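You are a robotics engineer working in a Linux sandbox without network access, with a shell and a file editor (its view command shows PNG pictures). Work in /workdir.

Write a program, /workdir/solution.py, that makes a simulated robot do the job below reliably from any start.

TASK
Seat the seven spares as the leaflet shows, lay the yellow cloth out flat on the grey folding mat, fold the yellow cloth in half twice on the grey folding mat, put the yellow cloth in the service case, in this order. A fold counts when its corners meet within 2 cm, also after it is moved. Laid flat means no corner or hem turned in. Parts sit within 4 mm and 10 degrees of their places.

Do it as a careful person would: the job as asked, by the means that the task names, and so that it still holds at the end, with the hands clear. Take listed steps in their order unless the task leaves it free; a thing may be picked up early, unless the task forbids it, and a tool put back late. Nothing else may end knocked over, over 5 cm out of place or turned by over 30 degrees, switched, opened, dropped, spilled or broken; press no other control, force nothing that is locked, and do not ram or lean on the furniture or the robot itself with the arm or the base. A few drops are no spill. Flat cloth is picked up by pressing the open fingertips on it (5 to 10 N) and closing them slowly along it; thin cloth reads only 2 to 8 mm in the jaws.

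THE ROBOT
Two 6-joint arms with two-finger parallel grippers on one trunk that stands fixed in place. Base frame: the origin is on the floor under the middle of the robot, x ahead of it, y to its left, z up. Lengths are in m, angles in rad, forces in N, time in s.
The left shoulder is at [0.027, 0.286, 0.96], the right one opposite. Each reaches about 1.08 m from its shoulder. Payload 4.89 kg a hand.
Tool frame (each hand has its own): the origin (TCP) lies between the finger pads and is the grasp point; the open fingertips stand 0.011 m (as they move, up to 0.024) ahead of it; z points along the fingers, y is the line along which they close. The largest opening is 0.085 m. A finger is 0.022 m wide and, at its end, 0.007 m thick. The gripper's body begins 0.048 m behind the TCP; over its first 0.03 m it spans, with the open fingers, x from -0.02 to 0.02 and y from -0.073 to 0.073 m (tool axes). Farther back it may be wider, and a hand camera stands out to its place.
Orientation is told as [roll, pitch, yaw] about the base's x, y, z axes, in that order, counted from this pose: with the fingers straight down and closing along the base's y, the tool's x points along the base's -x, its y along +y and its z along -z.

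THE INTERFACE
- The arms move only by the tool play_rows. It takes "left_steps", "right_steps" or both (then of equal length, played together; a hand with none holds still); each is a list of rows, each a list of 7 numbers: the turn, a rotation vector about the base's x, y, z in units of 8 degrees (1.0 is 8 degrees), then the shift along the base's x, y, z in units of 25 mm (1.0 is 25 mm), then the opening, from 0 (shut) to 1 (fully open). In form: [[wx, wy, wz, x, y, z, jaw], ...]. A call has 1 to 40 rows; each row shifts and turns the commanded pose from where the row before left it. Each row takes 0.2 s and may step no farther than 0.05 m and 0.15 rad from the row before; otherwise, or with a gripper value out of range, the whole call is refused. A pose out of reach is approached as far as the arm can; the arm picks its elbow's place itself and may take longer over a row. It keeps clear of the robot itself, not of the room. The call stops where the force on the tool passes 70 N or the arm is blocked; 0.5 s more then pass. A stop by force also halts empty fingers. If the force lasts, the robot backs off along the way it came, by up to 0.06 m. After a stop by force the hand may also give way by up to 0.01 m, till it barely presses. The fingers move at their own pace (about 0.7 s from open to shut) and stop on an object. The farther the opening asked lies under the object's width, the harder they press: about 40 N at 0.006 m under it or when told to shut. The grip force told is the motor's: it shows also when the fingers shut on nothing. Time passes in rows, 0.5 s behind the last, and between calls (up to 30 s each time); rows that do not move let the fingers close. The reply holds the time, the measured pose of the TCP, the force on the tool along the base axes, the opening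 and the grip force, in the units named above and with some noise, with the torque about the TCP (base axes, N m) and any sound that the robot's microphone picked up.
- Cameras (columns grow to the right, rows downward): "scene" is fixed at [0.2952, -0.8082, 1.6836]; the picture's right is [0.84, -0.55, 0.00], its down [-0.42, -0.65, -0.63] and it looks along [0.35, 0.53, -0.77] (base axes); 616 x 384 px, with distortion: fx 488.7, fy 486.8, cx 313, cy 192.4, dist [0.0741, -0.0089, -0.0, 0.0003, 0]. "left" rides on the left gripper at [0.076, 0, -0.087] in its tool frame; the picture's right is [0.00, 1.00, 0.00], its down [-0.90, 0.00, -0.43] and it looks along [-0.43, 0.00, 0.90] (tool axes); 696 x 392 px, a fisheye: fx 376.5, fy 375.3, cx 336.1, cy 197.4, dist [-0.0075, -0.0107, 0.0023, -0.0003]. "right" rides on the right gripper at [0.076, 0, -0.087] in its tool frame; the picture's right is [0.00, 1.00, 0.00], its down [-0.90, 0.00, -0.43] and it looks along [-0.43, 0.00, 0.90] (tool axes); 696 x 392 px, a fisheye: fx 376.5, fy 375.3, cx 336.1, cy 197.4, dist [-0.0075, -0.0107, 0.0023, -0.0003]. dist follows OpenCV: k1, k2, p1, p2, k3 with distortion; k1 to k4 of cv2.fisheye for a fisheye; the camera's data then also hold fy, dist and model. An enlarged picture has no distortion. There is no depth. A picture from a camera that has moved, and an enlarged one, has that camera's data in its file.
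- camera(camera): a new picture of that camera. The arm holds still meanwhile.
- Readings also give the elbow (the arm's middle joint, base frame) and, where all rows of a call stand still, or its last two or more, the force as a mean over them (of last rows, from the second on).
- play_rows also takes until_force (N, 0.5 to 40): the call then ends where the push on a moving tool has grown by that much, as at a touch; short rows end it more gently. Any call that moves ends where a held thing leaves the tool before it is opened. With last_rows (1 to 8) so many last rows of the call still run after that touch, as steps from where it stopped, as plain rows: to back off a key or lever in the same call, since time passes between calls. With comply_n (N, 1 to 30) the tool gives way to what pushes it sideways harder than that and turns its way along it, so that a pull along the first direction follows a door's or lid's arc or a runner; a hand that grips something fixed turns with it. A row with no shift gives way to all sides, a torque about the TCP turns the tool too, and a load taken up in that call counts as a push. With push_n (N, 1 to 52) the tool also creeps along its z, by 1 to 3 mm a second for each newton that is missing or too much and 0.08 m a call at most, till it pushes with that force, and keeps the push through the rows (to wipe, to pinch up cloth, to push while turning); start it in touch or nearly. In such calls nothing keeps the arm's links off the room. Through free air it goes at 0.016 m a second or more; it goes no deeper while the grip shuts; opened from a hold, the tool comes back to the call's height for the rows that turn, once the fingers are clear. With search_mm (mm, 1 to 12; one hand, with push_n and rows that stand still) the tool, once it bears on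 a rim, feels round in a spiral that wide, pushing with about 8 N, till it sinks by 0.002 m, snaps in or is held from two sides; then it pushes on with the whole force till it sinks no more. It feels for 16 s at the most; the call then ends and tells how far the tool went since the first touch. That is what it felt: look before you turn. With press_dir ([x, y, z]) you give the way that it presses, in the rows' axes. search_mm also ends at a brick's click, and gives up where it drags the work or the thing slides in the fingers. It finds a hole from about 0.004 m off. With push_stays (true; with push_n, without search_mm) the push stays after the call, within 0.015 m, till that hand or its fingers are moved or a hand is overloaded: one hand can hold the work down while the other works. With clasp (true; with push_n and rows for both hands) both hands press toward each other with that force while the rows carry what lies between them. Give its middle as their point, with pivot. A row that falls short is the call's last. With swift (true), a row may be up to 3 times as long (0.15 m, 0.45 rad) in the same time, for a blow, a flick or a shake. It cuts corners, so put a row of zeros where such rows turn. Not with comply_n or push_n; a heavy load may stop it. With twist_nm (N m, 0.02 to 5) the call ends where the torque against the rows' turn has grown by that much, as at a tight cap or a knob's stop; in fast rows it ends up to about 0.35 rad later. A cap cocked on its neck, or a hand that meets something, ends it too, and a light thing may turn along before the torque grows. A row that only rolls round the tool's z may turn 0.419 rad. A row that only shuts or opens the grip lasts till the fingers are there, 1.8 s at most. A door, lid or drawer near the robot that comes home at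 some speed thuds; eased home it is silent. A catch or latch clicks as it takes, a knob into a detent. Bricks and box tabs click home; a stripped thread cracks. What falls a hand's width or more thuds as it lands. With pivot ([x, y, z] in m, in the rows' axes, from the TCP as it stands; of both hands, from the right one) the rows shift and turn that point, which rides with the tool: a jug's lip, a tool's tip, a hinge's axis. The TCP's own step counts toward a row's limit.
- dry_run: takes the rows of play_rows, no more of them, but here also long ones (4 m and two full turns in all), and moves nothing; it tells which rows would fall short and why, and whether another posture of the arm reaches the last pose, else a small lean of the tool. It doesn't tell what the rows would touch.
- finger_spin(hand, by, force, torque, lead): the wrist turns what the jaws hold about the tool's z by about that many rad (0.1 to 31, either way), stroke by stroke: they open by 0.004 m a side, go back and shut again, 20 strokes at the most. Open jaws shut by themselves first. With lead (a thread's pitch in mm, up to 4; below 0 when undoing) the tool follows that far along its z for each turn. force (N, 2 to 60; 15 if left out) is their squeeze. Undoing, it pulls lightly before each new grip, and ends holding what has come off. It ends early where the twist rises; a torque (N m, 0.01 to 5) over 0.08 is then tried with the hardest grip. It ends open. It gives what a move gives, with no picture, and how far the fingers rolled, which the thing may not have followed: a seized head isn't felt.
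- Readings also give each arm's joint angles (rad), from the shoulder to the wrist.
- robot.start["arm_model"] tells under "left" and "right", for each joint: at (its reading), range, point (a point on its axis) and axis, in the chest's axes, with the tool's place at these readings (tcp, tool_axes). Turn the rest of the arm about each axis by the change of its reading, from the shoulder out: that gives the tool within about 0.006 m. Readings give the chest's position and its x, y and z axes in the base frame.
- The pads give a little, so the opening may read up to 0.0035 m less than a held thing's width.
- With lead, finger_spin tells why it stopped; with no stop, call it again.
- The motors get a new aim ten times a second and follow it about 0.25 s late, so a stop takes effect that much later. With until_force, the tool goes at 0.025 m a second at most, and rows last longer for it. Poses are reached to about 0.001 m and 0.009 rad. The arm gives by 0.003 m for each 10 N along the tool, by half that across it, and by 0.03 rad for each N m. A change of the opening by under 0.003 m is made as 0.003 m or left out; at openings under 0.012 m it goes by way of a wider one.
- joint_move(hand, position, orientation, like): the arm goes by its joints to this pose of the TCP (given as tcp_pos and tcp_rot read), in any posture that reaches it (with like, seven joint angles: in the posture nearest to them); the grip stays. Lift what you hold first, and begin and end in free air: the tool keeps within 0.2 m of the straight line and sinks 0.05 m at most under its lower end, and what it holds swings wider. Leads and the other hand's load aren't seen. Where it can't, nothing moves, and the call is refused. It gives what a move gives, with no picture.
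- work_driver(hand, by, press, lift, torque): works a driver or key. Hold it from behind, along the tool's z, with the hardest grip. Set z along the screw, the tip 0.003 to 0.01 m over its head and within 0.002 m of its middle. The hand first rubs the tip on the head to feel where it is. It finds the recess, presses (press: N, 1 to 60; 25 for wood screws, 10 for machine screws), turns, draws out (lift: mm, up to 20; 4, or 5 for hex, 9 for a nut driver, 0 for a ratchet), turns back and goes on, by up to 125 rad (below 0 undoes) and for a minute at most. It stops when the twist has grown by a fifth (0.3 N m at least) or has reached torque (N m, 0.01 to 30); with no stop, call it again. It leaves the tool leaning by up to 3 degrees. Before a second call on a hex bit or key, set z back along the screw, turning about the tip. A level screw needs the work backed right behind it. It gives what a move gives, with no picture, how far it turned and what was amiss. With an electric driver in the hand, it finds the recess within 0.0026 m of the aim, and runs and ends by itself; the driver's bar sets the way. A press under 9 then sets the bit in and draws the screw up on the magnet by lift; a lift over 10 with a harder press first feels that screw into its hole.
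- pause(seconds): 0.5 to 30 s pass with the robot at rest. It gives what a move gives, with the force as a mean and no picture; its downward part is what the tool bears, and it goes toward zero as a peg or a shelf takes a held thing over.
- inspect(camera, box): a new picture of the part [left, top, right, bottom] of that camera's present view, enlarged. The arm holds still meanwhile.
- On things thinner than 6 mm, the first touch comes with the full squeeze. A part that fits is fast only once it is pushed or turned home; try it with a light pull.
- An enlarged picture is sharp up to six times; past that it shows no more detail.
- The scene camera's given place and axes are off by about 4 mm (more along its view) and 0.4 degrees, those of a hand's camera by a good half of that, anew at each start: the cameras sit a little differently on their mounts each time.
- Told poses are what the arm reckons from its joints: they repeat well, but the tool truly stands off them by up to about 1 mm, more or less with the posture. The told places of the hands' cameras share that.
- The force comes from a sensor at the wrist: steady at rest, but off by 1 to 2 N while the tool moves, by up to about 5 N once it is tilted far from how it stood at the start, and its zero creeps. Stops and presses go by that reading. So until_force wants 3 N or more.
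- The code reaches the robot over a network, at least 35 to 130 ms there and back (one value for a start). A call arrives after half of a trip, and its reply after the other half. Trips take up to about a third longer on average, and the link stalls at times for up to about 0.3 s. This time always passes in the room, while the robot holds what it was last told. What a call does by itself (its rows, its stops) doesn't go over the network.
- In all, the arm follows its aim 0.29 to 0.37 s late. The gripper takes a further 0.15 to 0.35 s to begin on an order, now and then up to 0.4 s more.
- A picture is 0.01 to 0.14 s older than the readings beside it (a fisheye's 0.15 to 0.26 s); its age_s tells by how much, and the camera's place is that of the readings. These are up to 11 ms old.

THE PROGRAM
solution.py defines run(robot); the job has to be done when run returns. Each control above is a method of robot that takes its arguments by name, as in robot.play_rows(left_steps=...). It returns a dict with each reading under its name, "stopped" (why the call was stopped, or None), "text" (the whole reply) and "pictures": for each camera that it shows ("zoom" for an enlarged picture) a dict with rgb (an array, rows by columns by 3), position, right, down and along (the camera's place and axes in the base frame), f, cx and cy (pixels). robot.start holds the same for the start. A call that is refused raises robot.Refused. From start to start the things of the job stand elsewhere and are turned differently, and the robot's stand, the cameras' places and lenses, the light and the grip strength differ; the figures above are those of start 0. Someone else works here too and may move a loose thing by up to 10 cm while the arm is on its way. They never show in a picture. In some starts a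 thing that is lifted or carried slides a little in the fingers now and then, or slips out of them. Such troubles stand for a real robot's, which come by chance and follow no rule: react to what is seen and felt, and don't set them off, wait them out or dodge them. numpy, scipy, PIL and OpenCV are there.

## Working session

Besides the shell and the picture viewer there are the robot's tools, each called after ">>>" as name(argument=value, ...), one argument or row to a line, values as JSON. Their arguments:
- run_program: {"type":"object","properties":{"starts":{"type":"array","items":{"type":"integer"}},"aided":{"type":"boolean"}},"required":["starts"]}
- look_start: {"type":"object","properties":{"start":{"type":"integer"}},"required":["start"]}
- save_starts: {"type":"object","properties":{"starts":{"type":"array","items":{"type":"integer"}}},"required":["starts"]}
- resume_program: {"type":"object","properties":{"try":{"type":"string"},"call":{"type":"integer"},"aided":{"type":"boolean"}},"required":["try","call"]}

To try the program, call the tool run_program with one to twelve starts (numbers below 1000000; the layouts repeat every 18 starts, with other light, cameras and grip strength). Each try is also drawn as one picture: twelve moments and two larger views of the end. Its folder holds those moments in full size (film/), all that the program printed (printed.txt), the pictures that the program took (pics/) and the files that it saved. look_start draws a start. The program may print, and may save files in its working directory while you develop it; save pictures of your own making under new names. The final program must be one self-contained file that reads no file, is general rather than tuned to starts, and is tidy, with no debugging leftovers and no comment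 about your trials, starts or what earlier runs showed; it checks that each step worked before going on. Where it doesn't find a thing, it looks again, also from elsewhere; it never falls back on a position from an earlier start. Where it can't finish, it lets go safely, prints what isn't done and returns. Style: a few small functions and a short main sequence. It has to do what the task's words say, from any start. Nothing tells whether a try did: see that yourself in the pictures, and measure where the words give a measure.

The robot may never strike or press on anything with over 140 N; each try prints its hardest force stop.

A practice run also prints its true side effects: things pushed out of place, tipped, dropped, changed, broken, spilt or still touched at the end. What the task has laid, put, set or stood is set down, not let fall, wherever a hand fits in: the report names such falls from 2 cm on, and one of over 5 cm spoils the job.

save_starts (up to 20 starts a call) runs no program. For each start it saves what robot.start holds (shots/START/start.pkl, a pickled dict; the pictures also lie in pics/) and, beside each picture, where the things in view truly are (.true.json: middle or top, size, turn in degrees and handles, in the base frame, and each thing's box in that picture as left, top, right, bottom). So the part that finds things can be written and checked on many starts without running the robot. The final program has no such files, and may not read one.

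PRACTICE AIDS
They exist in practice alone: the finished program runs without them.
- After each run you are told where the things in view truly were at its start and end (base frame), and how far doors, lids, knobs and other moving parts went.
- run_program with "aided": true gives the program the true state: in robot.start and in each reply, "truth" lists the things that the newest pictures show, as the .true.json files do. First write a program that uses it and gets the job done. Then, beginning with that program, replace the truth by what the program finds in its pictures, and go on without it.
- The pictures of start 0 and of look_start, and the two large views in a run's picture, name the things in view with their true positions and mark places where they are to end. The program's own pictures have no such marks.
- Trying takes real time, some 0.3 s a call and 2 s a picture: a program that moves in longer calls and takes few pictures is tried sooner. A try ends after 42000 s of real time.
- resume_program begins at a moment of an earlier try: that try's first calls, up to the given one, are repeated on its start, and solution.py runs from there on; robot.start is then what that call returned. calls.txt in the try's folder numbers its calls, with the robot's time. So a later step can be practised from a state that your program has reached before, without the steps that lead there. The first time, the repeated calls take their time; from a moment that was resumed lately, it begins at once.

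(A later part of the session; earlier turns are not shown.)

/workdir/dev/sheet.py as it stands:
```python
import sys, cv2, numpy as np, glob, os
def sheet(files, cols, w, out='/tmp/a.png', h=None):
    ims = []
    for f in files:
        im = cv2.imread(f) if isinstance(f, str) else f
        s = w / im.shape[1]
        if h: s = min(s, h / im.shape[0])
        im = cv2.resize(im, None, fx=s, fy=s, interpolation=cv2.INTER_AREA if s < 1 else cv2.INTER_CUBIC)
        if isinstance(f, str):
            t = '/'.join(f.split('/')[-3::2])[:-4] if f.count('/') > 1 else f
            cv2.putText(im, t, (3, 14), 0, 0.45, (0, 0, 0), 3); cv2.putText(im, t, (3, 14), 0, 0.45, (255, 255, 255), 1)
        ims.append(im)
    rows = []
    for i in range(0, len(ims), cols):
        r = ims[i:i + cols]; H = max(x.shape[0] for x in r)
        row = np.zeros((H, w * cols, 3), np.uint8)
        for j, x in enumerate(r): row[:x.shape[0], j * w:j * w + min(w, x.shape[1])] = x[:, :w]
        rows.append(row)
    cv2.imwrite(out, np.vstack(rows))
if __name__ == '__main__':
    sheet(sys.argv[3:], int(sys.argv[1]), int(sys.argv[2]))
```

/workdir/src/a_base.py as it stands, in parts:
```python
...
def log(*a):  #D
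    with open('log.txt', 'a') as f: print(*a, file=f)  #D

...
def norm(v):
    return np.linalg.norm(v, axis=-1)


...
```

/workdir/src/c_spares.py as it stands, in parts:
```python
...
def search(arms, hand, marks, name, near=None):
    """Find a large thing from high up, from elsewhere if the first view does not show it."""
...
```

View /tmp/a.png

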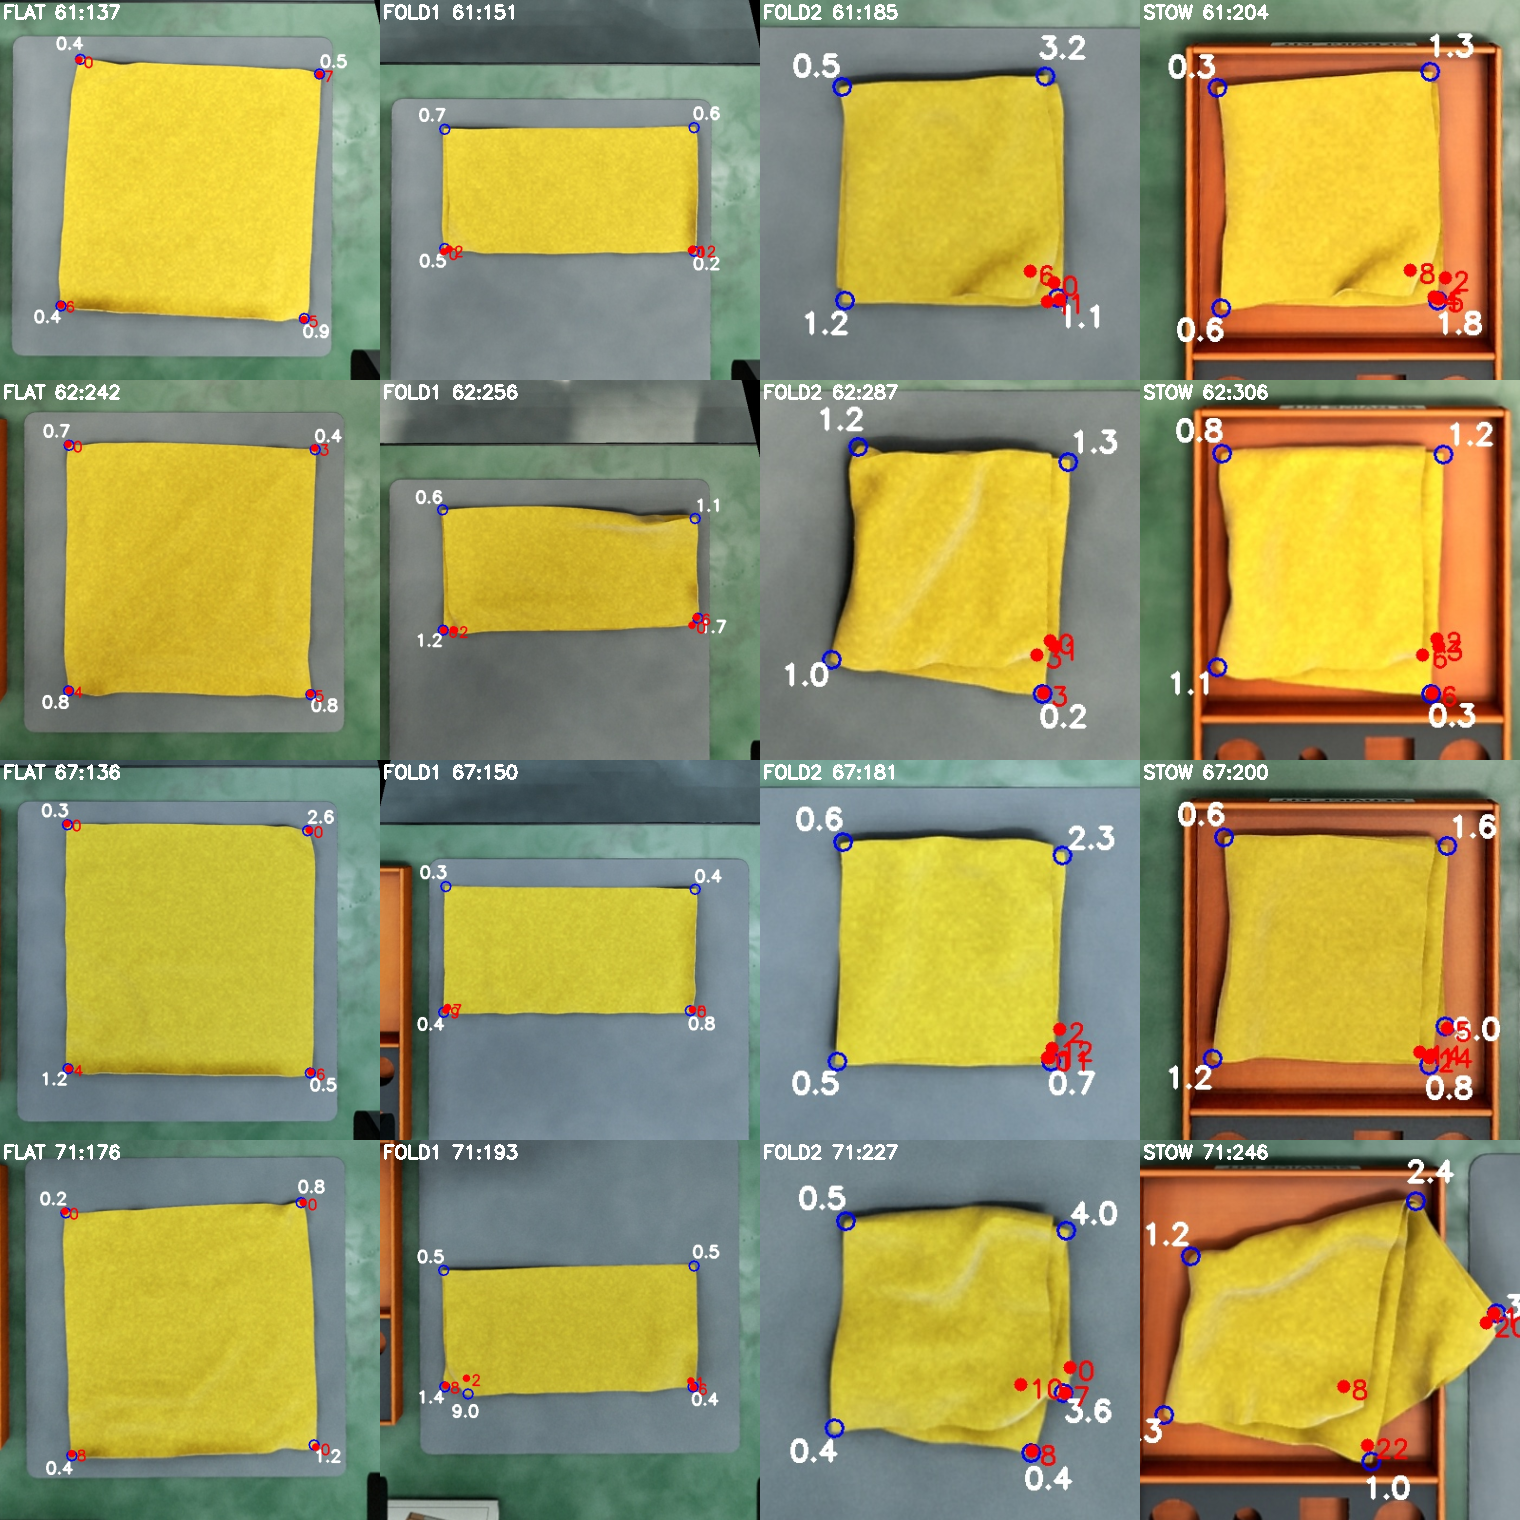

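```bash
cd /workdir; for s in 61 62 67 71; do echo == $s; awk '/^FLAT/{f=1} f' runs/087_start$s/log.txt | grep -v "   cloth\|   side" | cut -c1-220; done
```

```text
== 61
FLAT 137 272
   GAPS [272, 272, 267, 269, 383, 380] 2d [272, 272, 266, 269, 383, 380] z [6. 0. 7. 5.] 0.99
141  290s( 887) gathered left  p=[0.8547 0.0552 0.7819] a=[-3. -0.  0.] w=0.0022 F=[-0.3  0.3 -0.8] g=30
141  290s( 887) gathered right p=[0.6006 0.0695 0.782 ] a=[-4. -0. -0.] w=0.0022 F=[-0.5 -0.2 -1.2] g=30
142  293s( 902) up       left  p=[0.8546 0.0542 0.9172] a=[-3.  1. -0.] w=0.0022 F=[-0.1  0.1 -1.1] g=30
142  293s( 902) up       right p=[0.6023 0.0702 0.9164] a=[-3. -0. -0.] w=0.0022 F=[-0.2 -0.2 -0.6] g=30
146  303s( 955) draped   left  p=[0.5877 0.1898 0.7778] a=[ 90.  -0. -45.] w=0.0022 F=[ 1.1 -0.1 -2.3] g=30
146  303s( 955) draped   right p=[ 0.5886 -0.0638  0.7785] a=[ 90.  -0. -45.] w=0.0022 F=[ 1.4  0.5 -1.8] g=29
   SHAPE [-1.2  3.5 -1.8  3.5] fill 0.998
FOLD1 1 151 318
   GAPS [269, 274, 7, 12, 275, 268] 2d [269, 274, 7, 1, 275, 268] z [12.  2.  0.  0.] 0.51
   edge left [0.8]
157  332s(1007) slid     left  p=[0.7162 0.0619 0.7669] a=[-181.   -0.    0.] w=0.0425 F=[ 1.9 -0.3  3.7] g=0
   edge left [0.]
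160  336s(1030) slid     left  p=[0.7155 0.0619 0.7666] a=[-181.   -0.    0.] w=0.0425 F=[ 2.4 -0.1  4.8] g=0
   edge left [0.4]
163  340s(1052) rocked   left  p=[0.7246 0.0634 0.7681] a=[-181.   23.   -0.] w=0.0425 F=[-0.3 -0.2  4.2] g=0
   snap 165 on 0.5 [[0.725, 0.197, 0.754], [0.723, -0.068, 0.745], [0.728, -0.075, 0.743], [0.726, 0.198, 0.743]]
167  357s(1146) hems     left  p=[0.7254 0.0623 0.7843] a=[-181.   23.    0.] w=0.0030 F=[ 0.9  0.3 -0.9] g=30
   behind 0.00
   GAPS [230, 246, 10, 13, 238, 238] 2d [230, 246, 9, 9, 238, 238] z [10.  2.  0.  0.] 0.48
173  375s(1240) gathered right p=[0.5971 0.064  0.7838] a=[-1. 14. -0.] w=0.0030 F=[ 0.5  0.  -1.4] g=30
174  378s(1256) up       left  p=[0.7235 0.0625 0.9178] a=[-181.   23.    0.] w=0.0030 F=[ 0.4  0.4 -0.6] g=30
174  378s(1256) up       right p=[0.6003 0.0644 0.918 ] a=[-1. 15. -0.] w=0.0030 F=[ 0.3  0.7 -1.4] g=30
177  388s(1317) draped   left  p=[0.5897 0.1257 0.7791] a=[-90.  23.  45.] w=0.0022 F=[ 1.4  0.9 -1.9] g=29
177  388s(1317) draped   right p=[0.589  0.0031 0.7796] a=[ 90.  14. -45.] w=0.0030 F=[ 1.3  0.9 -1.8] g=30
   SHAPE [-2.5  3.2  7.  -3.5] fill 1.004
FOLD2 2 185 406
   GAPS [18, 8, 27, 13, 12, 23] 2d [17, 8, 26, 13, 12, 22] z [0. 6. 1. 1.] 0.28
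   case 0.57 [ 0.7198 -0.2513 -0.0293]
   edge right [1.2]
196  423s(1375) shut     right p=[0.6648 0.0225 0.77  ] a=[-3.  0. 17.] w=0.0085 F=[-1.2 -5.   7.5] g=27
197  424s(1386) pinch    right p=[0.6641 0.0241 0.7764] a=[-3. -0. 17.] w=0.0067 F=[ 0.5 -0.6 -0.9] g=23
200  435s(1455) stowed   right p=[ 0.6625 -0.2909  0.7799] a=[0. 0. 0.] w=0.0067 F=[0.1 0.5 2.1] g=24
   SHAPE [-1.6 -0.5 11.7 -4.2] fill 1.016
STOW 3 204 441
   GAPS [23, 3, 26, 14, 14, 23] 2d [23, 3, 25, 14, 14, 23] z [2. 8. 5. 4.] 0.26
== 62
FLAT 242 500
   GAPS [273, 267, 272, 272, 382, 385] 2d [273, 267, 272, 272, 382, 385] z [3. 0. 4. 5.] 0.97
246  512s(1578) gathered left  p=[ 0.9051 -0.002   0.7807] a=[-2. 12.  0.] w=0.0023 F=[ 0.8  0.4 -1.7] g=42
246  512s(1578) gathered right p=[0.6515 0.0019 0.7834] a=[-2. 13.  0.] w=0.0021 F=[-0.1  0.2 -0.3] g=42
247  515s(1587) up       left  p=[ 0.903  -0.0061  0.9181] a=[-2. 17.  0.] w=0.0023 F=[ 1.1  0.4 -2.7] g=42
247  515s(1587) up       right p=[0.651  0.0014 0.9183] a=[-2. 13. -0.] w=0.0021 F=[-0.3 -0.1 -0.3] g=42
251  524s(1631) draped   left  p=[0.639  0.1346 0.7782] a=[ 90.  13. -45.] w=0.0021 F=[ 3.2  0.7 -2.5] g=41
251  524s(1631) draped   right p=[ 0.6387 -0.1189  0.7796] a=[ 90.  13. -45.] w=0.0023 F=[-1.5  0.6 -0.9] g=42
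   SHAPE [  6.4   2.7 -18.1   5. ] fill 0.963
FOLD1 None 256 539
   GAPS [13, 12, 268, 275, 280, 263] 2d [12, 10, 268, 275, 280, 263] z [6. 2. 6. 0.] 0.5
   edge left [1.2]
262  552s(1669) slid     left  p=[0.7649 0.0164 0.7668] a=[-180.   -0.    0.] w=0.0420 F=[2.3 0.4 3.7] g=0
   edge left [0.]
265  556s(1684) slid     left  p=[0.7639 0.0163 0.7663] a=[-180.   -0.    0.] w=0.0424 F=[2.8 1.2 5.1] g=1
   edge left [0.]
268  559s(1700) rocked   left  p=[0.7721 0.0161 0.7676] a=[-179.   21.   -0.] w=0.0420 F=[-2.1 -0.1  5.7] g=1
   snap 270 on 0.51 [[0.777, -0.124, 0.748], [0.776, -0.111, 0.745], [0.764, 0.152, 0.749], [0.772, 0.151, 0.743]]
272  572s(1750) hems     left  p=[0.7721 0.0166 0.7846] a=[-179.   20.    0.] w=0.0023 F=[-0.3  0.4 -0.8] g=42
   behind 0.38
   GAPS [13, 14, 231, 235, 244, 222] 2d [13, 13, 231, 235, 244, 222] z [5. 2. 5. 0.] 0.46
278  589s(1820) gathered right p=[0.6483 0.0147 0.7843] a=[ 1. 15.  0.] w=0.0027 F=[ 0.4 -0.3 -0.9] g=42
279  592s(1832) up       left  p=[0.7682 0.0168 0.9178] a=[-180.   14.    0.] w=0.0023 F=[ 0.  -0.4 -0.4] g=42
279  592s(1832) up       right p=[0.6532 0.0158 0.9174] a=[ 1. 15.  0.] w=0.0027 F=[-0.6 -0.7 -0.9] g=42
282  601s(1877) draped   left  p=[0.6406 0.0735 0.7785] a=[-90.  23.  45.] w=0.0023 F=[ 2.2 -0.1 -3.6] g=42
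282  601s(1877) draped   right p=[ 0.6403 -0.0446  0.7779] a=[ 90.  15. -45.] w=0.0027 F=[-1.4  0.1 -0.8] g=42
   SHAPE [-6.1 -6.6 16.9 -2.7] fill 1.000
FOLD2 None 287 616
   GAPS [24, 5, 12, 30, 33, 12] 2d [24, 5, 12, 30, 33, 12] z [3. 3. 0. 1.] 0.27
   case 0.58 [ 0.7759 -0.3014 -0.0369]
   edge right [0.]
298  635s(1924) shut     right p=[ 0.7173 -0.0253  0.7676] a=[-4.  0. 17.] w=0.0080 F=[-2.4 -4.5  6.2] g=42
299  636s(1929) pinch    right p=[ 0.7176 -0.0242  0.7759] a=[-4.  0. 17.] w=0.0080 F=[-0.4  0.6 -0.3] g=41
302  646s(1971) stowed   right p=[ 0.7196 -0.3413  0.7775] a=[-0. -0. -0.] w=0.0080 F=[-0.7 -0.4  0.9] g=41
   SHAPE [ 3.5 -8.1 20.  -0. ] fill 1.049
STOW None 306 652
   GAPS [25, 5, 14, 29, 34, 12] 2d [25, 5, 13, 29, 34, 11] z [6. 6. 2. 3.] 0.27
not done the cloth could not be folded and stowed
== 67
FLAT 136 257
   GAPS [271, 268, 268, 268, 385, 375] 2d [271, 268, 268, 268, 385, 375] z [0. 4. 6. 0.] 0.98
140  274s( 774) gathered left  p=[0.8499 0.2052 0.7821] a=[-0. -0.  0.] w=0.0022 F=[0.1 0.2 0.4] g=43
140  274s( 774) gathered right p=[0.5963 0.2046 0.7823] a=[-0.  0. -1.] w=0.0022 F=[ 0.3 -0.5  0.2] g=43
141  277s( 787) up       left  p=[0.85   0.206  0.9174] a=[ 0. -0. -0.] w=0.0022 F=[ 0.1  0.3 -0.2] g=43
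141  277s( 787) up       right p=[0.5974 0.2058 0.9169] a=[-0. -0. -0.] w=0.0022 F=[ 0.1 -0.9  0.1] g=42
145  287s( 846) draped   left  p=[0.589  0.2986 0.7783] a=[ 90.  -0. -45.] w=0.0022 F=[-1.2  1.4 -1.3] g=43
145  287s( 846) draped   right p=[0.589  0.0456 0.7784] a=[ 91.  -1. -45.] w=0.0022 F=[ 1.4 -1.3  2.7] g=43
   SHAPE [-0.5 -1.9 -1.9  1.2] fill 0.992
FOLD1 1 150 302
   GAPS [273, 271, 5, 4, 273, 271] 2d [273, 271, 0, 4, 273, 271] z [9. 5. 0. 7.] 0.49
   edge left [-0.4]
156  316s( 900) slid     left  p=[0.7164 0.1702 0.767 ] a=[-180.   -0.    0.] w=0.0422 F=[2.5 0.2 4.7] g=1
   edge left [0.]
159  320s( 926) slid     left  p=[0.7144 0.1703 0.7672] a=[-180.   -0.    0.] w=0.0422 F=[1.7 0.1 3.6] g=1
   edge left [-0.4]
162  323s( 948) rocked   left  p=[0.7247 0.1703 0.7684] a=[-181.   23.    0.] w=0.0422 F=[-1.  -0.8  4.1] g=0
   snap 164 on 0.49 [[0.728, 0.037, 0.753], [0.727, 0.304, 0.749], [0.727, 0.307, 0.743], [0.725, 0.036, 0.75]]
166  334s(1019) hems     left  p=[0.7248 0.1702 0.7855] a=[-181.   23.    0.] w=0.0052 F=[ 1.2 -1.1  1.9] g=6
   behind 0.00
   GAPS [234, 240, 8, 3, 239, 235] 2d [234, 240, 5, 2, 239, 235] z [9. 6. 0. 7.] 0.48
172  346s(1087) gathered right p=[0.5988 0.1701 0.7842] a=[-1. 15. -0.] w=0.0030 F=[ 0.1 -0.7  0.7] g=43
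173  349s(1104) up       left  p=[0.7226 0.1708 0.9179] a=[-181.   23.    0.] w=0.0052 F=[ 1.8 -0.3  0.7] g=6
173  349s(1104) up       right p=[0.602  0.1716 0.918 ] a=[-1. 15.  0.] w=0.0030 F=[ 0.1 -0.7  0.4] g=43
176  358s(1173) draped   left  p=[0.5905 0.2346 0.7792] a=[-90.  23.  45.] w=0.0048 F=[0.3 2.2 0.4] g=5
176  358s(1173) draped   right p=[0.5897 0.114  0.7788] a=[ 90.  14. -45.] w=0.0030 F=[ 1.4 -1.1  2.2] g=43
   SHAPE [ 2.  -2.3  2.8 -0.9] fill 0.999
FOLD2 2 181 374
   GAPS [16, 11, 20, 6, 14, 21] 2d [13, 1, 20, 6, 7, 19] z [12.  2.  0. 11.] 0.27
   case 0.54 [ 0.7179 -0.1059 -0.2489]
   edge right [0.4]
192  391s(1229) shut     right p=[0.6637 0.1307 0.7677] a=[-2.  0. 17.] w=0.0089 F=[ 0.6 -4.4  4.8] g=38
193  392s(1237) pinch    right p=[0.6632 0.1307 0.7744] a=[-2.  0. 17.] w=0.0081 F=[ 1.1 -0.2  0.2] g=36
196  402s(1319) stowed   right p=[ 0.6607 -0.1454  0.7785] a=[-0. -0.  0.] w=0.0059 F=[ 0.3 -0.7  0.9] g=26
   SHAPE [ 0.4  1.6  5.4 -5.4] fill 1.010
STOW 3 200 408
   GAPS [24, 12, 22, 7, 14, 22] 2d [23, 2, 22, 7, 7, 20] z [14.  5.  2. 14.] 0.27
== 71
FLAT 176 326
   GAPS [271, 268, 270, 264, 378, 381] 2d [271, 268, 270, 264, 378, 381] z [0. 0. 8. 0.] 0.98
180  339s(1103) gathered left  p=[0.6272 0.1527 0.7832] a=[ 2. -0.  0.] w=0.0025 F=[ 0.2  0.8 -0.8] g=40
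180  339s(1103) gathered right p=[0.3759 0.141  0.7831] a=[ 2. -0.  0.] w=0.0025 F=[-0.7  0.3 -0.4] g=40
181  342s(1117) up       left  p=[0.6274 0.1524 0.9164] a=[ 3. -0.  0.] w=0.0025 F=[ 0.3  1.  -0.7] g=40
181  342s(1117) up       right p=[0.3763 0.1428 0.9168] a=[ 2. -0.  0.] w=0.0025 F=[-0.4  0.1 -0.1] g=40
185  350s(1159) draped   left  p=[0.4532 0.2594 0.7779] a=[ 90.  -1. -45.] w=0.0025 F=[2.1 1.9 0.6] g=40
185  350s(1159) draped   right p=[0.4539 0.0065 0.7778] a=[ 90.  -0. -45.] w=0.0025 F=[-2.6  1.2  1.7] g=40
   SHAPE [-0.2  0.3 -1.6  4.2] fill 0.993
FOLD1 1 193 367
   GAPS [271, 251, 9, 25, 274, 248] 2d [271, 251, 8, 24, 274, 248] z [8. 1. 6. 2.] 0.51
   edge left [0.]
199  380s(1203) slid     left  p=[0.5827 0.1334 0.7668] a=[-179.   -1.   -0.] w=0.0425 F=[2.6 0.2 3.6] g=1
   edge left [-0.8]
202  384s(1222) slid     left  p=[0.5807 0.1343 0.7666] a=[-179.    0.    0.] w=0.0425 F=[ 2.3 -0.1  3.2] g=1
   edge left [0.]
205  388s(1243) rocked   left  p=[0.5899 0.1341 0.7677] a=[-179.   23.   -0.] w=0.0425 F=[-1.9  0.   7.6] g=0
   snap 207 on 0.51 [[0.589, -0.005, 0.752], [0.584, 0.265, 0.746], [0.591, 0.266, 0.748], [0.581, 0.018, 0.744]]
209  396s(1287) hems     left  p=[0.5895 0.1336 0.7837] a=[-179.   23.    0.] w=0.0027 F=[-0.6  0.6 -0.2] g=40
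   behind 0.01
   GAPS [232, 211, 11, 24, 230, 212] 2d [232, 211, 10, 22, 230, 212] z [11.  3.  6.  2.] 0.46
215  409s(1372) gathered right p=[0.4638 0.1316 0.7854] a=[ 1. 15.  0.] w=0.0027 F=[-1.7  0.5  0. ] g=39
216  412s(1384) up       left  p=[0.5884 0.1338 0.9176] a=[-179.   23.   -0.] w=0.0027 F=[-1.   0.1  0.3] g=39
216  412s(1384) up       right p=[0.4677 0.1315 0.918 ] a=[ 1. 15.  0.] w=0.0027 F=[-1.6  0.3  0.2] g=40
219  420s(1429) draped   left  p=[0.4536 0.195  0.7793] a=[-90.  23.  45.] w=0.0027 F=[2.9 2.7 1.4] g=40
219  420s(1429) draped   right p=[0.4542 0.0743 0.7795] a=[ 91.  15. -45.] w=0.0027 F=[-2.8  1.4  1.3] g=40
   SHAPE [-6.3  1.6 15.2  5. ] fill 1.028
FOLD2 None 227 437
   GAPS [43, 34, 18, 43, 59, 29] 2d [43, 33, 16, 43, 58, 28] z [ 8.  7.  0. 10.] 0.28
   case 0.58 [ 0.4697 -0.1496 -0.1624]
   edge right [-0.8]
238  458s(1497) shut     right p=[0.53   0.0922 0.7684] a=[-6. -0. 17.] w=0.0040 F=[-3.3 -1.5  7.8] g=6
239  460s(1507) pinch    right p=[0.53   0.0921 0.7753] a=[-6. -0. 17.] w=0.0025 F=[-1.2  0.4 -0.1] g=40
242  470s(1555) stowed   right p=[ 0.4121 -0.1896  0.7774] a=[-0.  0.  0.] w=0.0025 F=[-0.6  0.1  0.5] g=40
STOW None 246 476
   GAPS [108, 106, 10, 42, 116, 99] 2d [107, 106, 8, 40, 115, 98] z [22. 20. 14.  8.] 0.31
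not done the cloth could not be folded and stowed
```

```bash
cd /workdir; cat > dev/stack.py <<'EOF'
"""per-layer corner offsets after FOLD1 / FOLD2 / STOW: (along, lateral, z) in mm"""
import sys, glob, re, numpy as np
def corners_before(L, i):
    for l in L[i::-1]:
        m = re.search(r'(\[\[.*\]\])', l)
        if m and l.startswith('   cloth'): return np.array(eval(m.group(1))) * 1000
for run in sys.argv[1:]:
  for r in sorted(glob.glob('runs/%s_start*' % run)):
    try: L = open(r + '/log.txt').read().split('\n')
    except: continue
    order = None
    for i, l in enumerate(L):
        tag = l.split(' ')[0]
        if tag not in ('FLAT', 'FOLD1', 'FOLD2', 'STOW', 'START', 'FIX'): continue
        C = corners_before(L, i)
        if C is None: continue
        d = np.linalg.norm(C[:, None] - C, axis=-1)
        if tag == 'FLAT' or (tag == 'START' and np.sort(d[0])[1] > 150):
            # fold 1: right half (y small) ends at the bottom or top?
            m = C.mean(0); k = {n: int(np.argmax((C - m)[:, :2] @ v)) for n, v in dict(nl=(-1, 1), nr=(-1, -1), fl=(1, 1), fr=(1, -1)).items()}
            flat = k; print(r[5:], 'flat z', {n: int(C[j, 2] - 743) for n, j in k.items()})
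            order = None; continue
        if tag == 'FOLD1' or (tag == 'START' and d.max() > 150):
            left = np.argsort(-C[:, 1])[:2]; right = np.argsort(-C[:, 1])[2:]
            # the flat cloth's left half ends as the bottom layer
            try: bot = {flat['nl'], flat['fl']}
            except NameError: bot = {left[C[left, 2].argmin()], right[C[right, 2].argmin()]}
            lb = [j for j in left if j in bot]; rb = [j for j in right if j in bot]
            if len(lb) != 1 or len(rb) != 1: print('  ??', C); continue
            lb, rb = lb[0], rb[0]; lt = [j for j in left if j != lb][0]; rt = [j for j in right if j != rb][0]
            order = [lt, lb, rb, rt]
            print('   f1  left top-bot', (C[lt] - C[lb])[:2].round().astype(int), 'z', int(C[lb, 2] - 743), int(C[lt, 2] - 743), '  right top-bot', (C[rt] - C[rb])[:2].round().astype(int), 'z', int(C[rb, 2] - 743), int(C[rt, 2] - 743))
            continue
        if order is None: order = list(np.argsort(C[:, 2]))
        m = C[order[1:3]].mean(0); z0 = 745 if tag == 'STOW' else 743
        print('   %-5s' % tag, ' '.join('L%d(%3d,%3d,z%2d)' % (n + 1, *(C[j] - m)[:2].round(), C[j, 2] - z0) for n, j in enumerate(order)), 'max %d (%d)' % (d.max(), np.linalg.norm((C[:, None] - C)[..., :2], axis=-1).max()))
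EOF
python3 dev/stack.py 087
```

```text
087_start54 flat z {'nl': 0, 'nr': 1, 'fl': 5, 'fr': 5}
   f1  left top-bot [-2 -1] z 4 12   right top-bot [0 3] z 2 4
   FOLD2 L1(-10, -2,z 0) L2(  0, -2,z 3) L3(  0,  2,z 8) L4(-16, 10,z 6) max 20 (20)
   STOW  L1(-11,  2,z 0) L2(  1, -2,z 3) L3( -1,  2,z 7) L4(-13,  6,z 8) max 17 (16)
087_start55 flat z {'nl': 3, 'nr': 4, 'fl': 5, 'fr': 8}
   f1  left top-bot [ 0 -1] z 1 13   right top-bot [1 5] z 3 11
   FOLD2 L1(-12,  1,z 0) L2( -2, -1,z 0) L3(  2,  1,z 5) L4( -8, -2,z12) max 14 (14)
   STOW  L1(-13,  4,z 0) L2( -2,  0,z 0) L3(  2,  0,z 6) L4(-10,-10,z12) max 18 (15)
087_start56 flat z {'nl': 0, 'nr': 2, 'fl': 5, 'fr': 6}
   f1  left top-bot [1 0] z 2 13   right top-bot [ 0 -1] z 3 7
   FOLD2 L1( -9,  5,z 0) L2(  0,  2,z 6) L3(  0, -2,z 8) L4( -3, -1,z14) max 16 (11)
   STOW  L1(-11, 12,z 0) L2(  1,  0,z 4) L3( -1,  0,z 6) L4( -2,  2,z14) max 19 (16)
087_start57 flat z {'nl': 0, 'nr': 0, 'fl': 4, 'fr': 4}
   f1  left top-bot [ 0 -1] z 0 9   right top-bot [-4  2] z 0 2
   FOLD2 L1(-12, -1,z 0) L2( -2, -2,z 2) L3(  2,  2,z 3) L4( -6, -2,z 5) max 14 (14)
   STOW  L1(-12,  2,z 0) L2( -1, -2,z 2) L3(  1,  2,z 3) L4(-11,  4,z 4) max 13 (13)
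087_start59 flat z {'nl': 0, 'nr': 1, 'fl': 0, 'fr': 5}
   f1  left top-bot [0 6] z 2 8   right top-bot [-2  5] z 7 7
   FOLD2 L1( -6,  0,z 0) L2(  0, -2,z 1) L3(  0,  2,z11) L4(-10,  2,z 9) max 13 (10)
   STOW  L1( -6,  1,z 0) L2(  0, -1,z 1) L3(  0,  1,z11) L4(-10,  2,z10) max 13 (10)
087_start61 flat z {'nl': 7, 'nr': 0, 'fl': 5, 'fr': 6}
   f1  left top-bot [-1  1] z 0 12   right top-bot [-3  6] z 0 2
   FOLD2 L1(-12,  0,z 0) L2(  0, -4,z 1) L3(  0,  4,z 1) L4(-18,-15,z 6) max 26 (26)
   STOW  L1(-12,  6,z 0) L2(  0, -2,z 2) L3(  0,  2,z 3) L4(-18,-16,z 6) max 25 (25)
087_start62 flat z {'nl': 3, 'nr': 0, 'fl': 5, 'fr': 4}
   f1  left top-bot [-9  5] z 0 6   right top-bot [ 0 12] z 6 2
   FOLD2 L1(-18,  0,z 0) L2(-14,  4,z 1) L3( 14, -4,z 3) L4(-10, -8,z 3) max 33 (33)
   STOW  L1(-20,  1,z 0) L2(-14,  2,z 1) L3( 14, -2,z 4) L4(-10, -8,z 4) max 34 (34)
087_start64 flat z {'nl': 0, 'nr': 0, 'fl': 10, 'fr': 0}
   f1  left top-bot [-2 -1] z 0 6   right top-bot [ 1 -2] z 8 10
   FOLD2 L1(-13,  0,z 0) L2( -1,  0,z10) L3(  1,  0,z16) L4( -4,  4,z15) max 21 (14)
   STOW  L1(-14,  7,z 0) L2( -2, -1,z10) L3(  2,  1,z14) L4( -6,  5,z13) max 22 (17)
087_start67 flat z {'nl': 0, 'nr': 0, 'fl': 6, 'fr': 4}
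   f1  left top-bot [0 0] z 0 5   right top-bot [ 3 -2] z 7 9
   FOLD2 L1(-18,  8,z 2) L2(  0,  0,z 0) L3(  0,  0,z11) L4( -6,  2,z12) max 21 (19)
   STOW  L1(-18, 10,z 3) L2(  1,  0,z 0) L3( -1,  0,z12) L4( -3, -6,z12) max 24 (22)
087_start68 flat z {'nl': 0, 'nr': 6, 'fl': 0, 'fr': 0}
   f1  left top-bot [1 6] z 0 0   right top-bot [3 3] z 11 11
   FOLD2 L1( -8,  6,z 0) L2(  2,  0,z 3) L3( -2,  0,z21) L4(-10,  4,z16) max 22 (11)
   STOW  L1( -5,  6,z 0) L2(  1,  2,z 4) L3( -1, -2,z19) L4( -8,  4,z17) max 20 (9)
087_start71 flat z {'nl': 0, 'nr': 0, 'fl': 0, 'fr': 8}
   f1  left top-bot [7 3] z 1 6   right top-bot [-8 23] z 8 2
   FOLD2 L1(-34, 14,z 0) L2(-18, 10,z 7) L3( 18,-10,z 8) L4(-24,-18,z10) max 58 (58)
   STOW  L1(-44, 42,z12) L2(-38, 38,z18) L3( 38,-38,z20) L4(  2,-52,z 6) max 115 (115)
```

```bash
cd /workdir; for s in 54 55 56 57 58 59 61 62 64 67 68 71; do echo -n "$s: "; awk '/^FLAT/{exit} /^   cloth/{printf "[%s] ", $5} /trailed/{printf "T "} /^   hem /{printf "hem? "} /^   pair/{printf "pair? "} /neighbour/{printf "nb "} /laid +left/{printf "LAY "} /visit/{printf "v "} /heights/{printf "H "}' runs/087_start$s/log.txt; echo; done; grep -h heights runs/087_start*/log.txt
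```

```text
54: [0.19] T [0.42] [0.45] T [0.32] [0.35] T [0.24] [0.26] T [0.40] [0.43] T [0.47] nb LAY [0.63] pair? LAY [1.00] v v [0.98] hem? LAY [0.97] v v v v v [0.98] H v [0.99] hem? LAY [1.01] v v v v [1.01] H v [1.01] H 
55: [0.20] T [0.29] [0.30] T [0.32] [0.33] T [0.35] [0.36] T [0.48] nb LAY [0.94] hem? LAY [0.98] v v v v [0.99] H v [0.99] H v [1.00] 
56: [0.28] T [0.47] nb LAY [0.86] hem? LAY [0.99] v v v v v [0.96] hem? LAY [0.99] v v v v [1.00] hem? LAY [0.98] v v v v v [1.00] H v v [1.00] H 
57: [0.19] T [0.33] [0.35] T [0.47] nb LAY [0.98] hem? LAY [1.01] v v v v [1.00] H v [1.01] H 
58: [0.24] T [0.44] nb LAY [0.70] pair? pair? LAY [0.66] pair? LAY [0.68] T [0.35] [0.37] T [0.32] [0.33] T [0.41] [0.42] T [0.37] nb LAY [0.64] pair? LAY [0.88] hem? LAY [0.96] v v v v v v [1.00] hem? LAY [1.00] v v v [1.00] hem? LAY 
59: [0.28] T [0.42] [0.44] T [0.50] nb LAY [1.01] v [1.00] hem? LAY [1.00] v [1.01] H v v [1.01] H 
61: [0.30] T [0.47] nb LAY [0.86] hem? LAY [1.01] v v [1.02] H v [1.02] H v [1.01] 
62: [0.20] T [0.37] [0.39] T [0.37] nb LAY [0.42] T [0.47] nb LAY [0.90] hem? LAY [0.96] v [0.97] hem? LAY [0.98] v v v [0.95] hem? LAY [1.00] v v [1.00] H v [1.00] H 
64: [0.28] T [0.38] [0.41] T [0.42] [0.45] T [0.42] [0.45] T [0.35] [0.37] T [0.35] [0.37] T [0.40] nb LAY [0.51] pair? LAY [0.97] v v v [0.99] H v v [0.99] H v [0.99] 
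67: [0.26] T [0.51] nb LAY [0.88] hem? LAY [1.00] v v [1.01] H v v v [1.00] H 
68: [0.19] T [0.41] [0.44] T [0.40] [0.41] T [0.41] nb LAY [0.93] hem? LAY [1.00] v v [1.00] H v [1.00] H 
71: [0.21] T [0.30] [0.32] T [0.37] nb LAY [0.80] pair? [0.80] pair? LAY [0.90] hem? LAY [0.99] v v v [0.99] H 
   heights [(1, 3, 2), (-1, 0, 2), (8, 12, 2), (-2, 0, 2)]
   heights [(0, 1, 2), (6, 10, 1), (2, 5, 2), (0, 0, 3)]
   heights [(0, 1, 2), (3, 5, 0), (2, 5, 3), (-2, 0, 3)]
   heights [(2, 4, 1), (9, 11, 3), (2, 5, 2), (2, 3, 1)]
   heights [(1, 4, 1), (8, 10, 3), (2, 5, 2), (0, 3, 1)]
   heights [(-1, 2, 3), (4, 6, 2), (10, 13, 1), (6, 4, 2)]
   heights [(-1, 2, 3), (4, 6, 3), (3, 5, 1), (0, 0, 2)]
   heights [(-2, 0, 1), (8, 9, 2), (3, 4, 2), (0, 0, 2)]
   heights [(-2, 0, 1), (3, 4, 1), (3, 4, 3), (0, 0, 2)]
   heights [(12, 15, 4), (4, 5, 3), (8, 10, 1), (1, 0, 2)]
   heights [(1, 1, 3), (3, 5, 2), (-1, 0, 1), (0, 0, 2)]
   heights [(-2, 0, 1), (6, 10, 2), (2, 5, 2), (3, 7, 1)]
   heights [(-2, 0, 0), (5, 8, 3), (2, 5, 2), (3, 7, 1)]
   heights [(-1, 0, 1), (6, 8, 2), (3, 5, 2), (2, 3, 1)]
   heights [(0, 0, 2), (4, 4, 2), (4, 5, 2), (3, 3, 2)]
   heights [(0, 0, 1), (12, 14, 2), (7, 9, 3), (-1, 0, 2)]
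   heights [(-1, 0, 0), (-1, 0, 3), (6, 9, 2), (-1, 0, 3)]
   heights [(-1, 0, 2), (6, 8, 1), (10, 12, 3), (12, 12, 3)]
   heights [(-2, 0, 2), (0, 4, 1), (4, 6, 3), (-1, 0, 2)]
   heights [(3, 6, 2), (-1, 0, 5), (12, 18, 3), (-1, 0, 1)]
   heights [(3, 6, 2), (-1, 0, 5), (-5, 0, 2), (0, 0, 1)]
   heights [(-3, 0, 3), (4, 8, 1), (-5, 0, 1), (2, 0, 3)]
```

```bash
cd /workdir; cat dev/hang.py; python3 dev/hang.py 087; for s in 54 55 56 57 59 61 64 67 68; do echo == $s; grep -A3 "hems  \|^FOLD1" runs/087_start$s/log.txt | grep "GAPS\|hems" | cut -c1-150; done
```

```text
import sys, glob, re, numpy as np
np.set_printoptions(precision=0, suppress=True, linewidth=200)
for r in sorted(glob.glob('runs/%s_start*'%sys.argv[1]), key=lambda r:int(r.split('start')[1])):
    print(r)
    for l in open(r+'/log.txt'):
        m=re.match(r'\s*side (\d+) (\w+) (.*)',l)
        if m and m[2] in('hang','f0','f1'):
            C=eval(m[3])
            if not C: print('  ',m[1],m[2],'unseen'); continue
            C=np.array(C[0]); print('  ',m[1],m[2],((C-[*C.mean(0)[:2],0.743])*1000).round().astype(int).tolist())
runs/087_start54
   314 hang [[-7, 136, 29], [17, 136, 35], [2, -135, 34], [-12, -138, 29]]
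   321 f0 [[0, 137, 4], [-2, 136, 12], [1, -135, 4], [1, -138, 2]]
   345 hang [[-11, -3, 29], [-10, -5, 39], [17, 9, 49], [4, -2, 30]]
   355 f1 [[7, -4, 3], [-4, -5, 0], [-9, 8, 6], [6, -1, 8]]
runs/087_start55
   213 hang [[-4, -137, 30], [-14, 131, 28], [12, 137, 34], [7, -132, 36]]
   220 f0 [[-1, -138, 3], [0, 136, 1], [0, 135, 13], [0, -133, 11]]
   244 hang [[6, 0, 27], [0, 1, 29], [-19, 0, 38], [14, -2, 39]]
   251 f1 [[7, 1, 5], [4, -1, 0], [-7, 1, 0], [-2, -2, 12]]
runs/087_start56
   234 hang [[-6, -134, 34], [19, 135, 34], [-6, 134, 29], [-7, -135, 29]]
   241 f0 [[0, -136, 7], [1, 136, 13], [0, 136, 2], [0, -135, 3]]
   265 hang [[18, -1, 36], [-19, 3, 36], [-4, 1, 27], [4, -2, 30]]
   272 f1 [[0, -2, 14], [-6, 4, 0], [3, 1, 6], [3, -3, 8]]
runs/087_start57
   164 hang [[-6, -137, 26], [-4, 134, 29], [12, 136, 35], [-3, -133, 34]]
   171 f0 [[2, -137, 0], [-1, 137, 0], [-1, 136, 9], [-2, -135, 2]]
   195 hang [[5, 3, 27], [3, 1, 29], [-16, -1, 39], [8, -3, 38]]
   202 f1 [[6, 3, 3], [3, -1, 2], [-8, 0, 0], [-2, -1, 5]]
runs/087_start58
runs/087_start59
   165 hang [[-1, -136, 29], [-1, -134, 34], [11, 138, 32], [-9, 132, 28]]
   172 f0 [[1, -139, 7], [-1, -134, 7], [1, 140, 8], [1, 134, 2]]
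   196 hang [[13, 2, 32], [5, 1, 46], [-13, -2, 32], [-5, -1, 29]]
   203 f1 [[4, 2, 11], [-5, 1, 9], [-2, 0, 0], [5, -3, 1]]
runs/087_start61
   145 hang [[25, 136, 33], [1, -126, 41], [-11, -140, 32], [-14, 131, 33]]
   152 f0 [[-1, 136, 12], [-1, -133, 2], [2, -139, 0], [0, 135, 0]]
   176 hang [[-8, 6, 39], [12, -12, 48], [-2, 5, 29], [-1, 1, 27]]
   186 f1 [[-4, 4, 0], [-11, -11, 6], [7, 8, 1], [8, 0, 1]]
runs/087_start62
   250 hang [[-5, -141, 28], [-3, -125, 36], [11, 137, 45], [-1, 128, 30]]
   257 f0 [[5, -142, 6], [5, -130, 2], [-9, 138, 6], [0, 133, 0]]
   281 hang [[17, -1, 13], [7, -5, 37], [-24, -1, 35], [-1, 7, 37]]
   288 f1 [[21, -2, 3], [-3, -6, 3], [-12, 2, 0], [-8, 5, 1]]
runs/087_start64
   258 hang [[8, -139, 31], [8, -122, 44], [-22, 127, 32], [7, 135, 37]]
   265 f0 [[3, -138, 10], [2, -136, 8], [-1, 137, 0], [-3, 136, 6]]
   289 hang [[12, 5, 37], [13, -3, 30], [-1, -1, 30], [-25, -2, 37]]
   296 f1 [[0, 3, 15], [5, -1, 16], [3, -2, 10], [-9, -1, 0]]
runs/087_start67
   144 hang [[4, -136, 33], [11, 136, 32], [-17, 134, 30], [2, -133, 31]]
   151 f0 [[1, -137, 9], [0, 136, 5], [0, 136, 0], [-2, -135, 7]]
   175 hang [[15, -1, 36], [-26, 4, 42], [2, -1, 26], [10, -1, 29]]
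   182 f1 [[0, 0, 12], [-12, 5, 2], [6, -3, 0], [6, -2, 11]]
runs/087_start68
   191 hang [[-5, 136, 33], [-10, 130, 32], [4, -136, 34], [11, -130, 35]]
   198 f0 [[3, 139, 0], [2, 133, 0], [-3, -137, 11], [0, -134, 11]]
   222 hang [[-18, 3, 36], [-9, 0, 28], [9, -4, 34], [18, 1, 46]]
   229 f1 [[-3, 4, 0], [6, -2, 3], [3, -3, 21], [-5, 1, 16]]
runs/087_start71
   184 hang [[-1, -141, 32], [0, 129, 31], [12, 131, 34], [-10, -119, 40]]
   194 f0 [[3, -142, 8], [-2, 129, 1], [5, 132, 6], [-5, -119, 2]]
   218 hang [[16, -10, 20], [-3, 15, 42], [-12, 11, 45], [1, -16, 59]]
   228 f1 [[33, -10, 8], [-4, 11, 7], [-20, 14, 0], [-9, -17, 10]]
== 54
   GAPS [8, 4, 271, 275, 272, 274] 2d [2, 3, 271, 275, 272, 274] z [ 4. 12.  4.  2.] 0.51
336  703s(1985) hems     left  p=[0.6795 0.0109 0.7847] a=[-180.   23.    0.] w=0.0023 F=[ 0.9 -0.3 -0.8] g=41
   GAPS [12, 2, 234, 242, 241, 235] 2d [7, 1, 234, 242, 241, 235] z [ 3. 13.  3.  2.] 0.47
== 55
   GAPS [274, 268, 12, 9, 273, 269] 2d [274, 268, 1, 5, 273, 269] z [ 3.  1. 13. 11.] 0.5
235  506s(1521) hems     left  p=[0.7766 0.1312 0.784 ] a=[-180.   23.    0.] w=0.0029 F=[-0.3 -1.7 -1.1] g=39
   GAPS [241, 227, 13, 13, 238, 230] 2d [241, 227, 3, 11, 238, 230] z [ 0.  1. 14.  6.] 0.47
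== 56
   GAPS [272, 271, 11, 4, 272, 271] 2d [272, 271, 1, 1, 272, 271] z [ 7. 13.  2.  3.] 0.5
256  563s(1607) hems     left  p=[0.6274 0.1339 0.7852] a=[-180.   23.    0.] w=0.0032 F=[-0.9  0.9  0.2] g=42
   GAPS [233, 239, 13, 2, 239, 233] 2d [233, 239, 6, 1, 239, 233] z [ 6. 12.  1.  4.] 0.47
== 57
   GAPS [274, 271, 9, 5, 273, 272] 2d [274, 271, 1, 4, 273, 272] z [0. 0. 9. 2.] 0.51
186  375s(1149) hems     left  p=[0.7765 0.1001 0.7837] a=[-180.   23.   -0.] w=0.0032 F=[-0.5 -0.2 -1. ] g=37
   GAPS [239, 232, 11, 5, 236, 235] 2d [239, 232, 4, 5, 236, 235] z [ 0.  0. 10.  2.] 0.47
== 59
   GAPS [5, 8, 274, 273, 279, 268] 2d [5, 6, 274, 273, 279, 268] z [7. 7. 8. 2.] 0.51
187  375s(1163) hems     left  p=[0.679  0.0984 0.7842] a=[-181.   23.   -0.] w=0.0025 F=[-0.5  0.3  0.3] g=45
   GAPS [9, 7, 230, 236, 239, 227] 2d [9, 3, 230, 236, 239, 227] z [8. 6. 8. 2.] 0.48
== 61
   GAPS [269, 274, 7, 12, 275, 268] 2d [269, 274, 7, 1, 275, 268] z [12.  2.  0.  0.] 0.51
167  357s(1146) hems     left  p=[0.7254 0.0623 0.7843] a=[-181.   23.    0.] w=0.0030 F=[ 0.9  0.3 -0.9] g=30
   GAPS [230, 246, 10, 13, 238, 238] 2d [230, 246, 9, 9, 238, 238] z [10.  2.  0.  0.] 0.48
== 64
   GAPS [3, 6, 273, 274, 275, 272] 2d [2, 2, 273, 274, 275, 272] z [10.  8.  0.  6.] 0.5
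280  576s(1757) hems     left  p=[0.6745 0.0601 0.7837] a=[-181.   23.   -0.] w=0.0028 F=[ 0.1  0.5 -1.4] g=30
   GAPS [3, 8, 237, 234, 239, 232] 2d [2, 5, 237, 234, 239, 232] z [6. 4. 0. 6.] 0.48
== 67
   GAPS [273, 271, 5, 4, 273, 271] 2d [273, 271, 0, 4, 273, 271] z [9. 5. 0. 7.] 0.49
166  334s(1019) hems     left  p=[0.7248 0.1702 0.7855] a=[-181.   23.    0.] w=0.0052 F=[ 1.2 -1.1  1.9] g=6
   GAPS [234, 240, 8, 3, 239, 235] 2d [234, 240, 5, 2, 239, 235] z [9. 6. 0. 7.] 0.48
== 68
   GAPS [6, 4, 270, 273, 276, 267] 2d [6, 4, 270, 273, 276, 267] z [ 0.  0. 11. 11.] 0.5
213  425s(1398) hems     left  p=[0.6753 0.1736 0.7853] a=[-180.   23.    0.] w=0.0037 F=[-1.3  0.2 -0.7] g=4
   GAPS [4, 12, 237, 230, 240, 227] 2d [4, 12, 237, 230, 240, 227] z [ 1.  0. 11. 10.] 0.46
```

```bash
cd /workdir; python3 dev/sheet.py 5 380 $(for s in 54 55 57 59 67; do ls runs/087_start$s/sv_*behind.jpg | tail -1; done) $(for s in 54 55 57 59 67; do ls runs/087_start$s/sv_*hang_s.jpg | tail -1; done) $(for s in 54 55 57 59 67; do ls runs/087_start$s/sv_*f1_s.jpg | tail -1; done)
```

```text
(no output)
```

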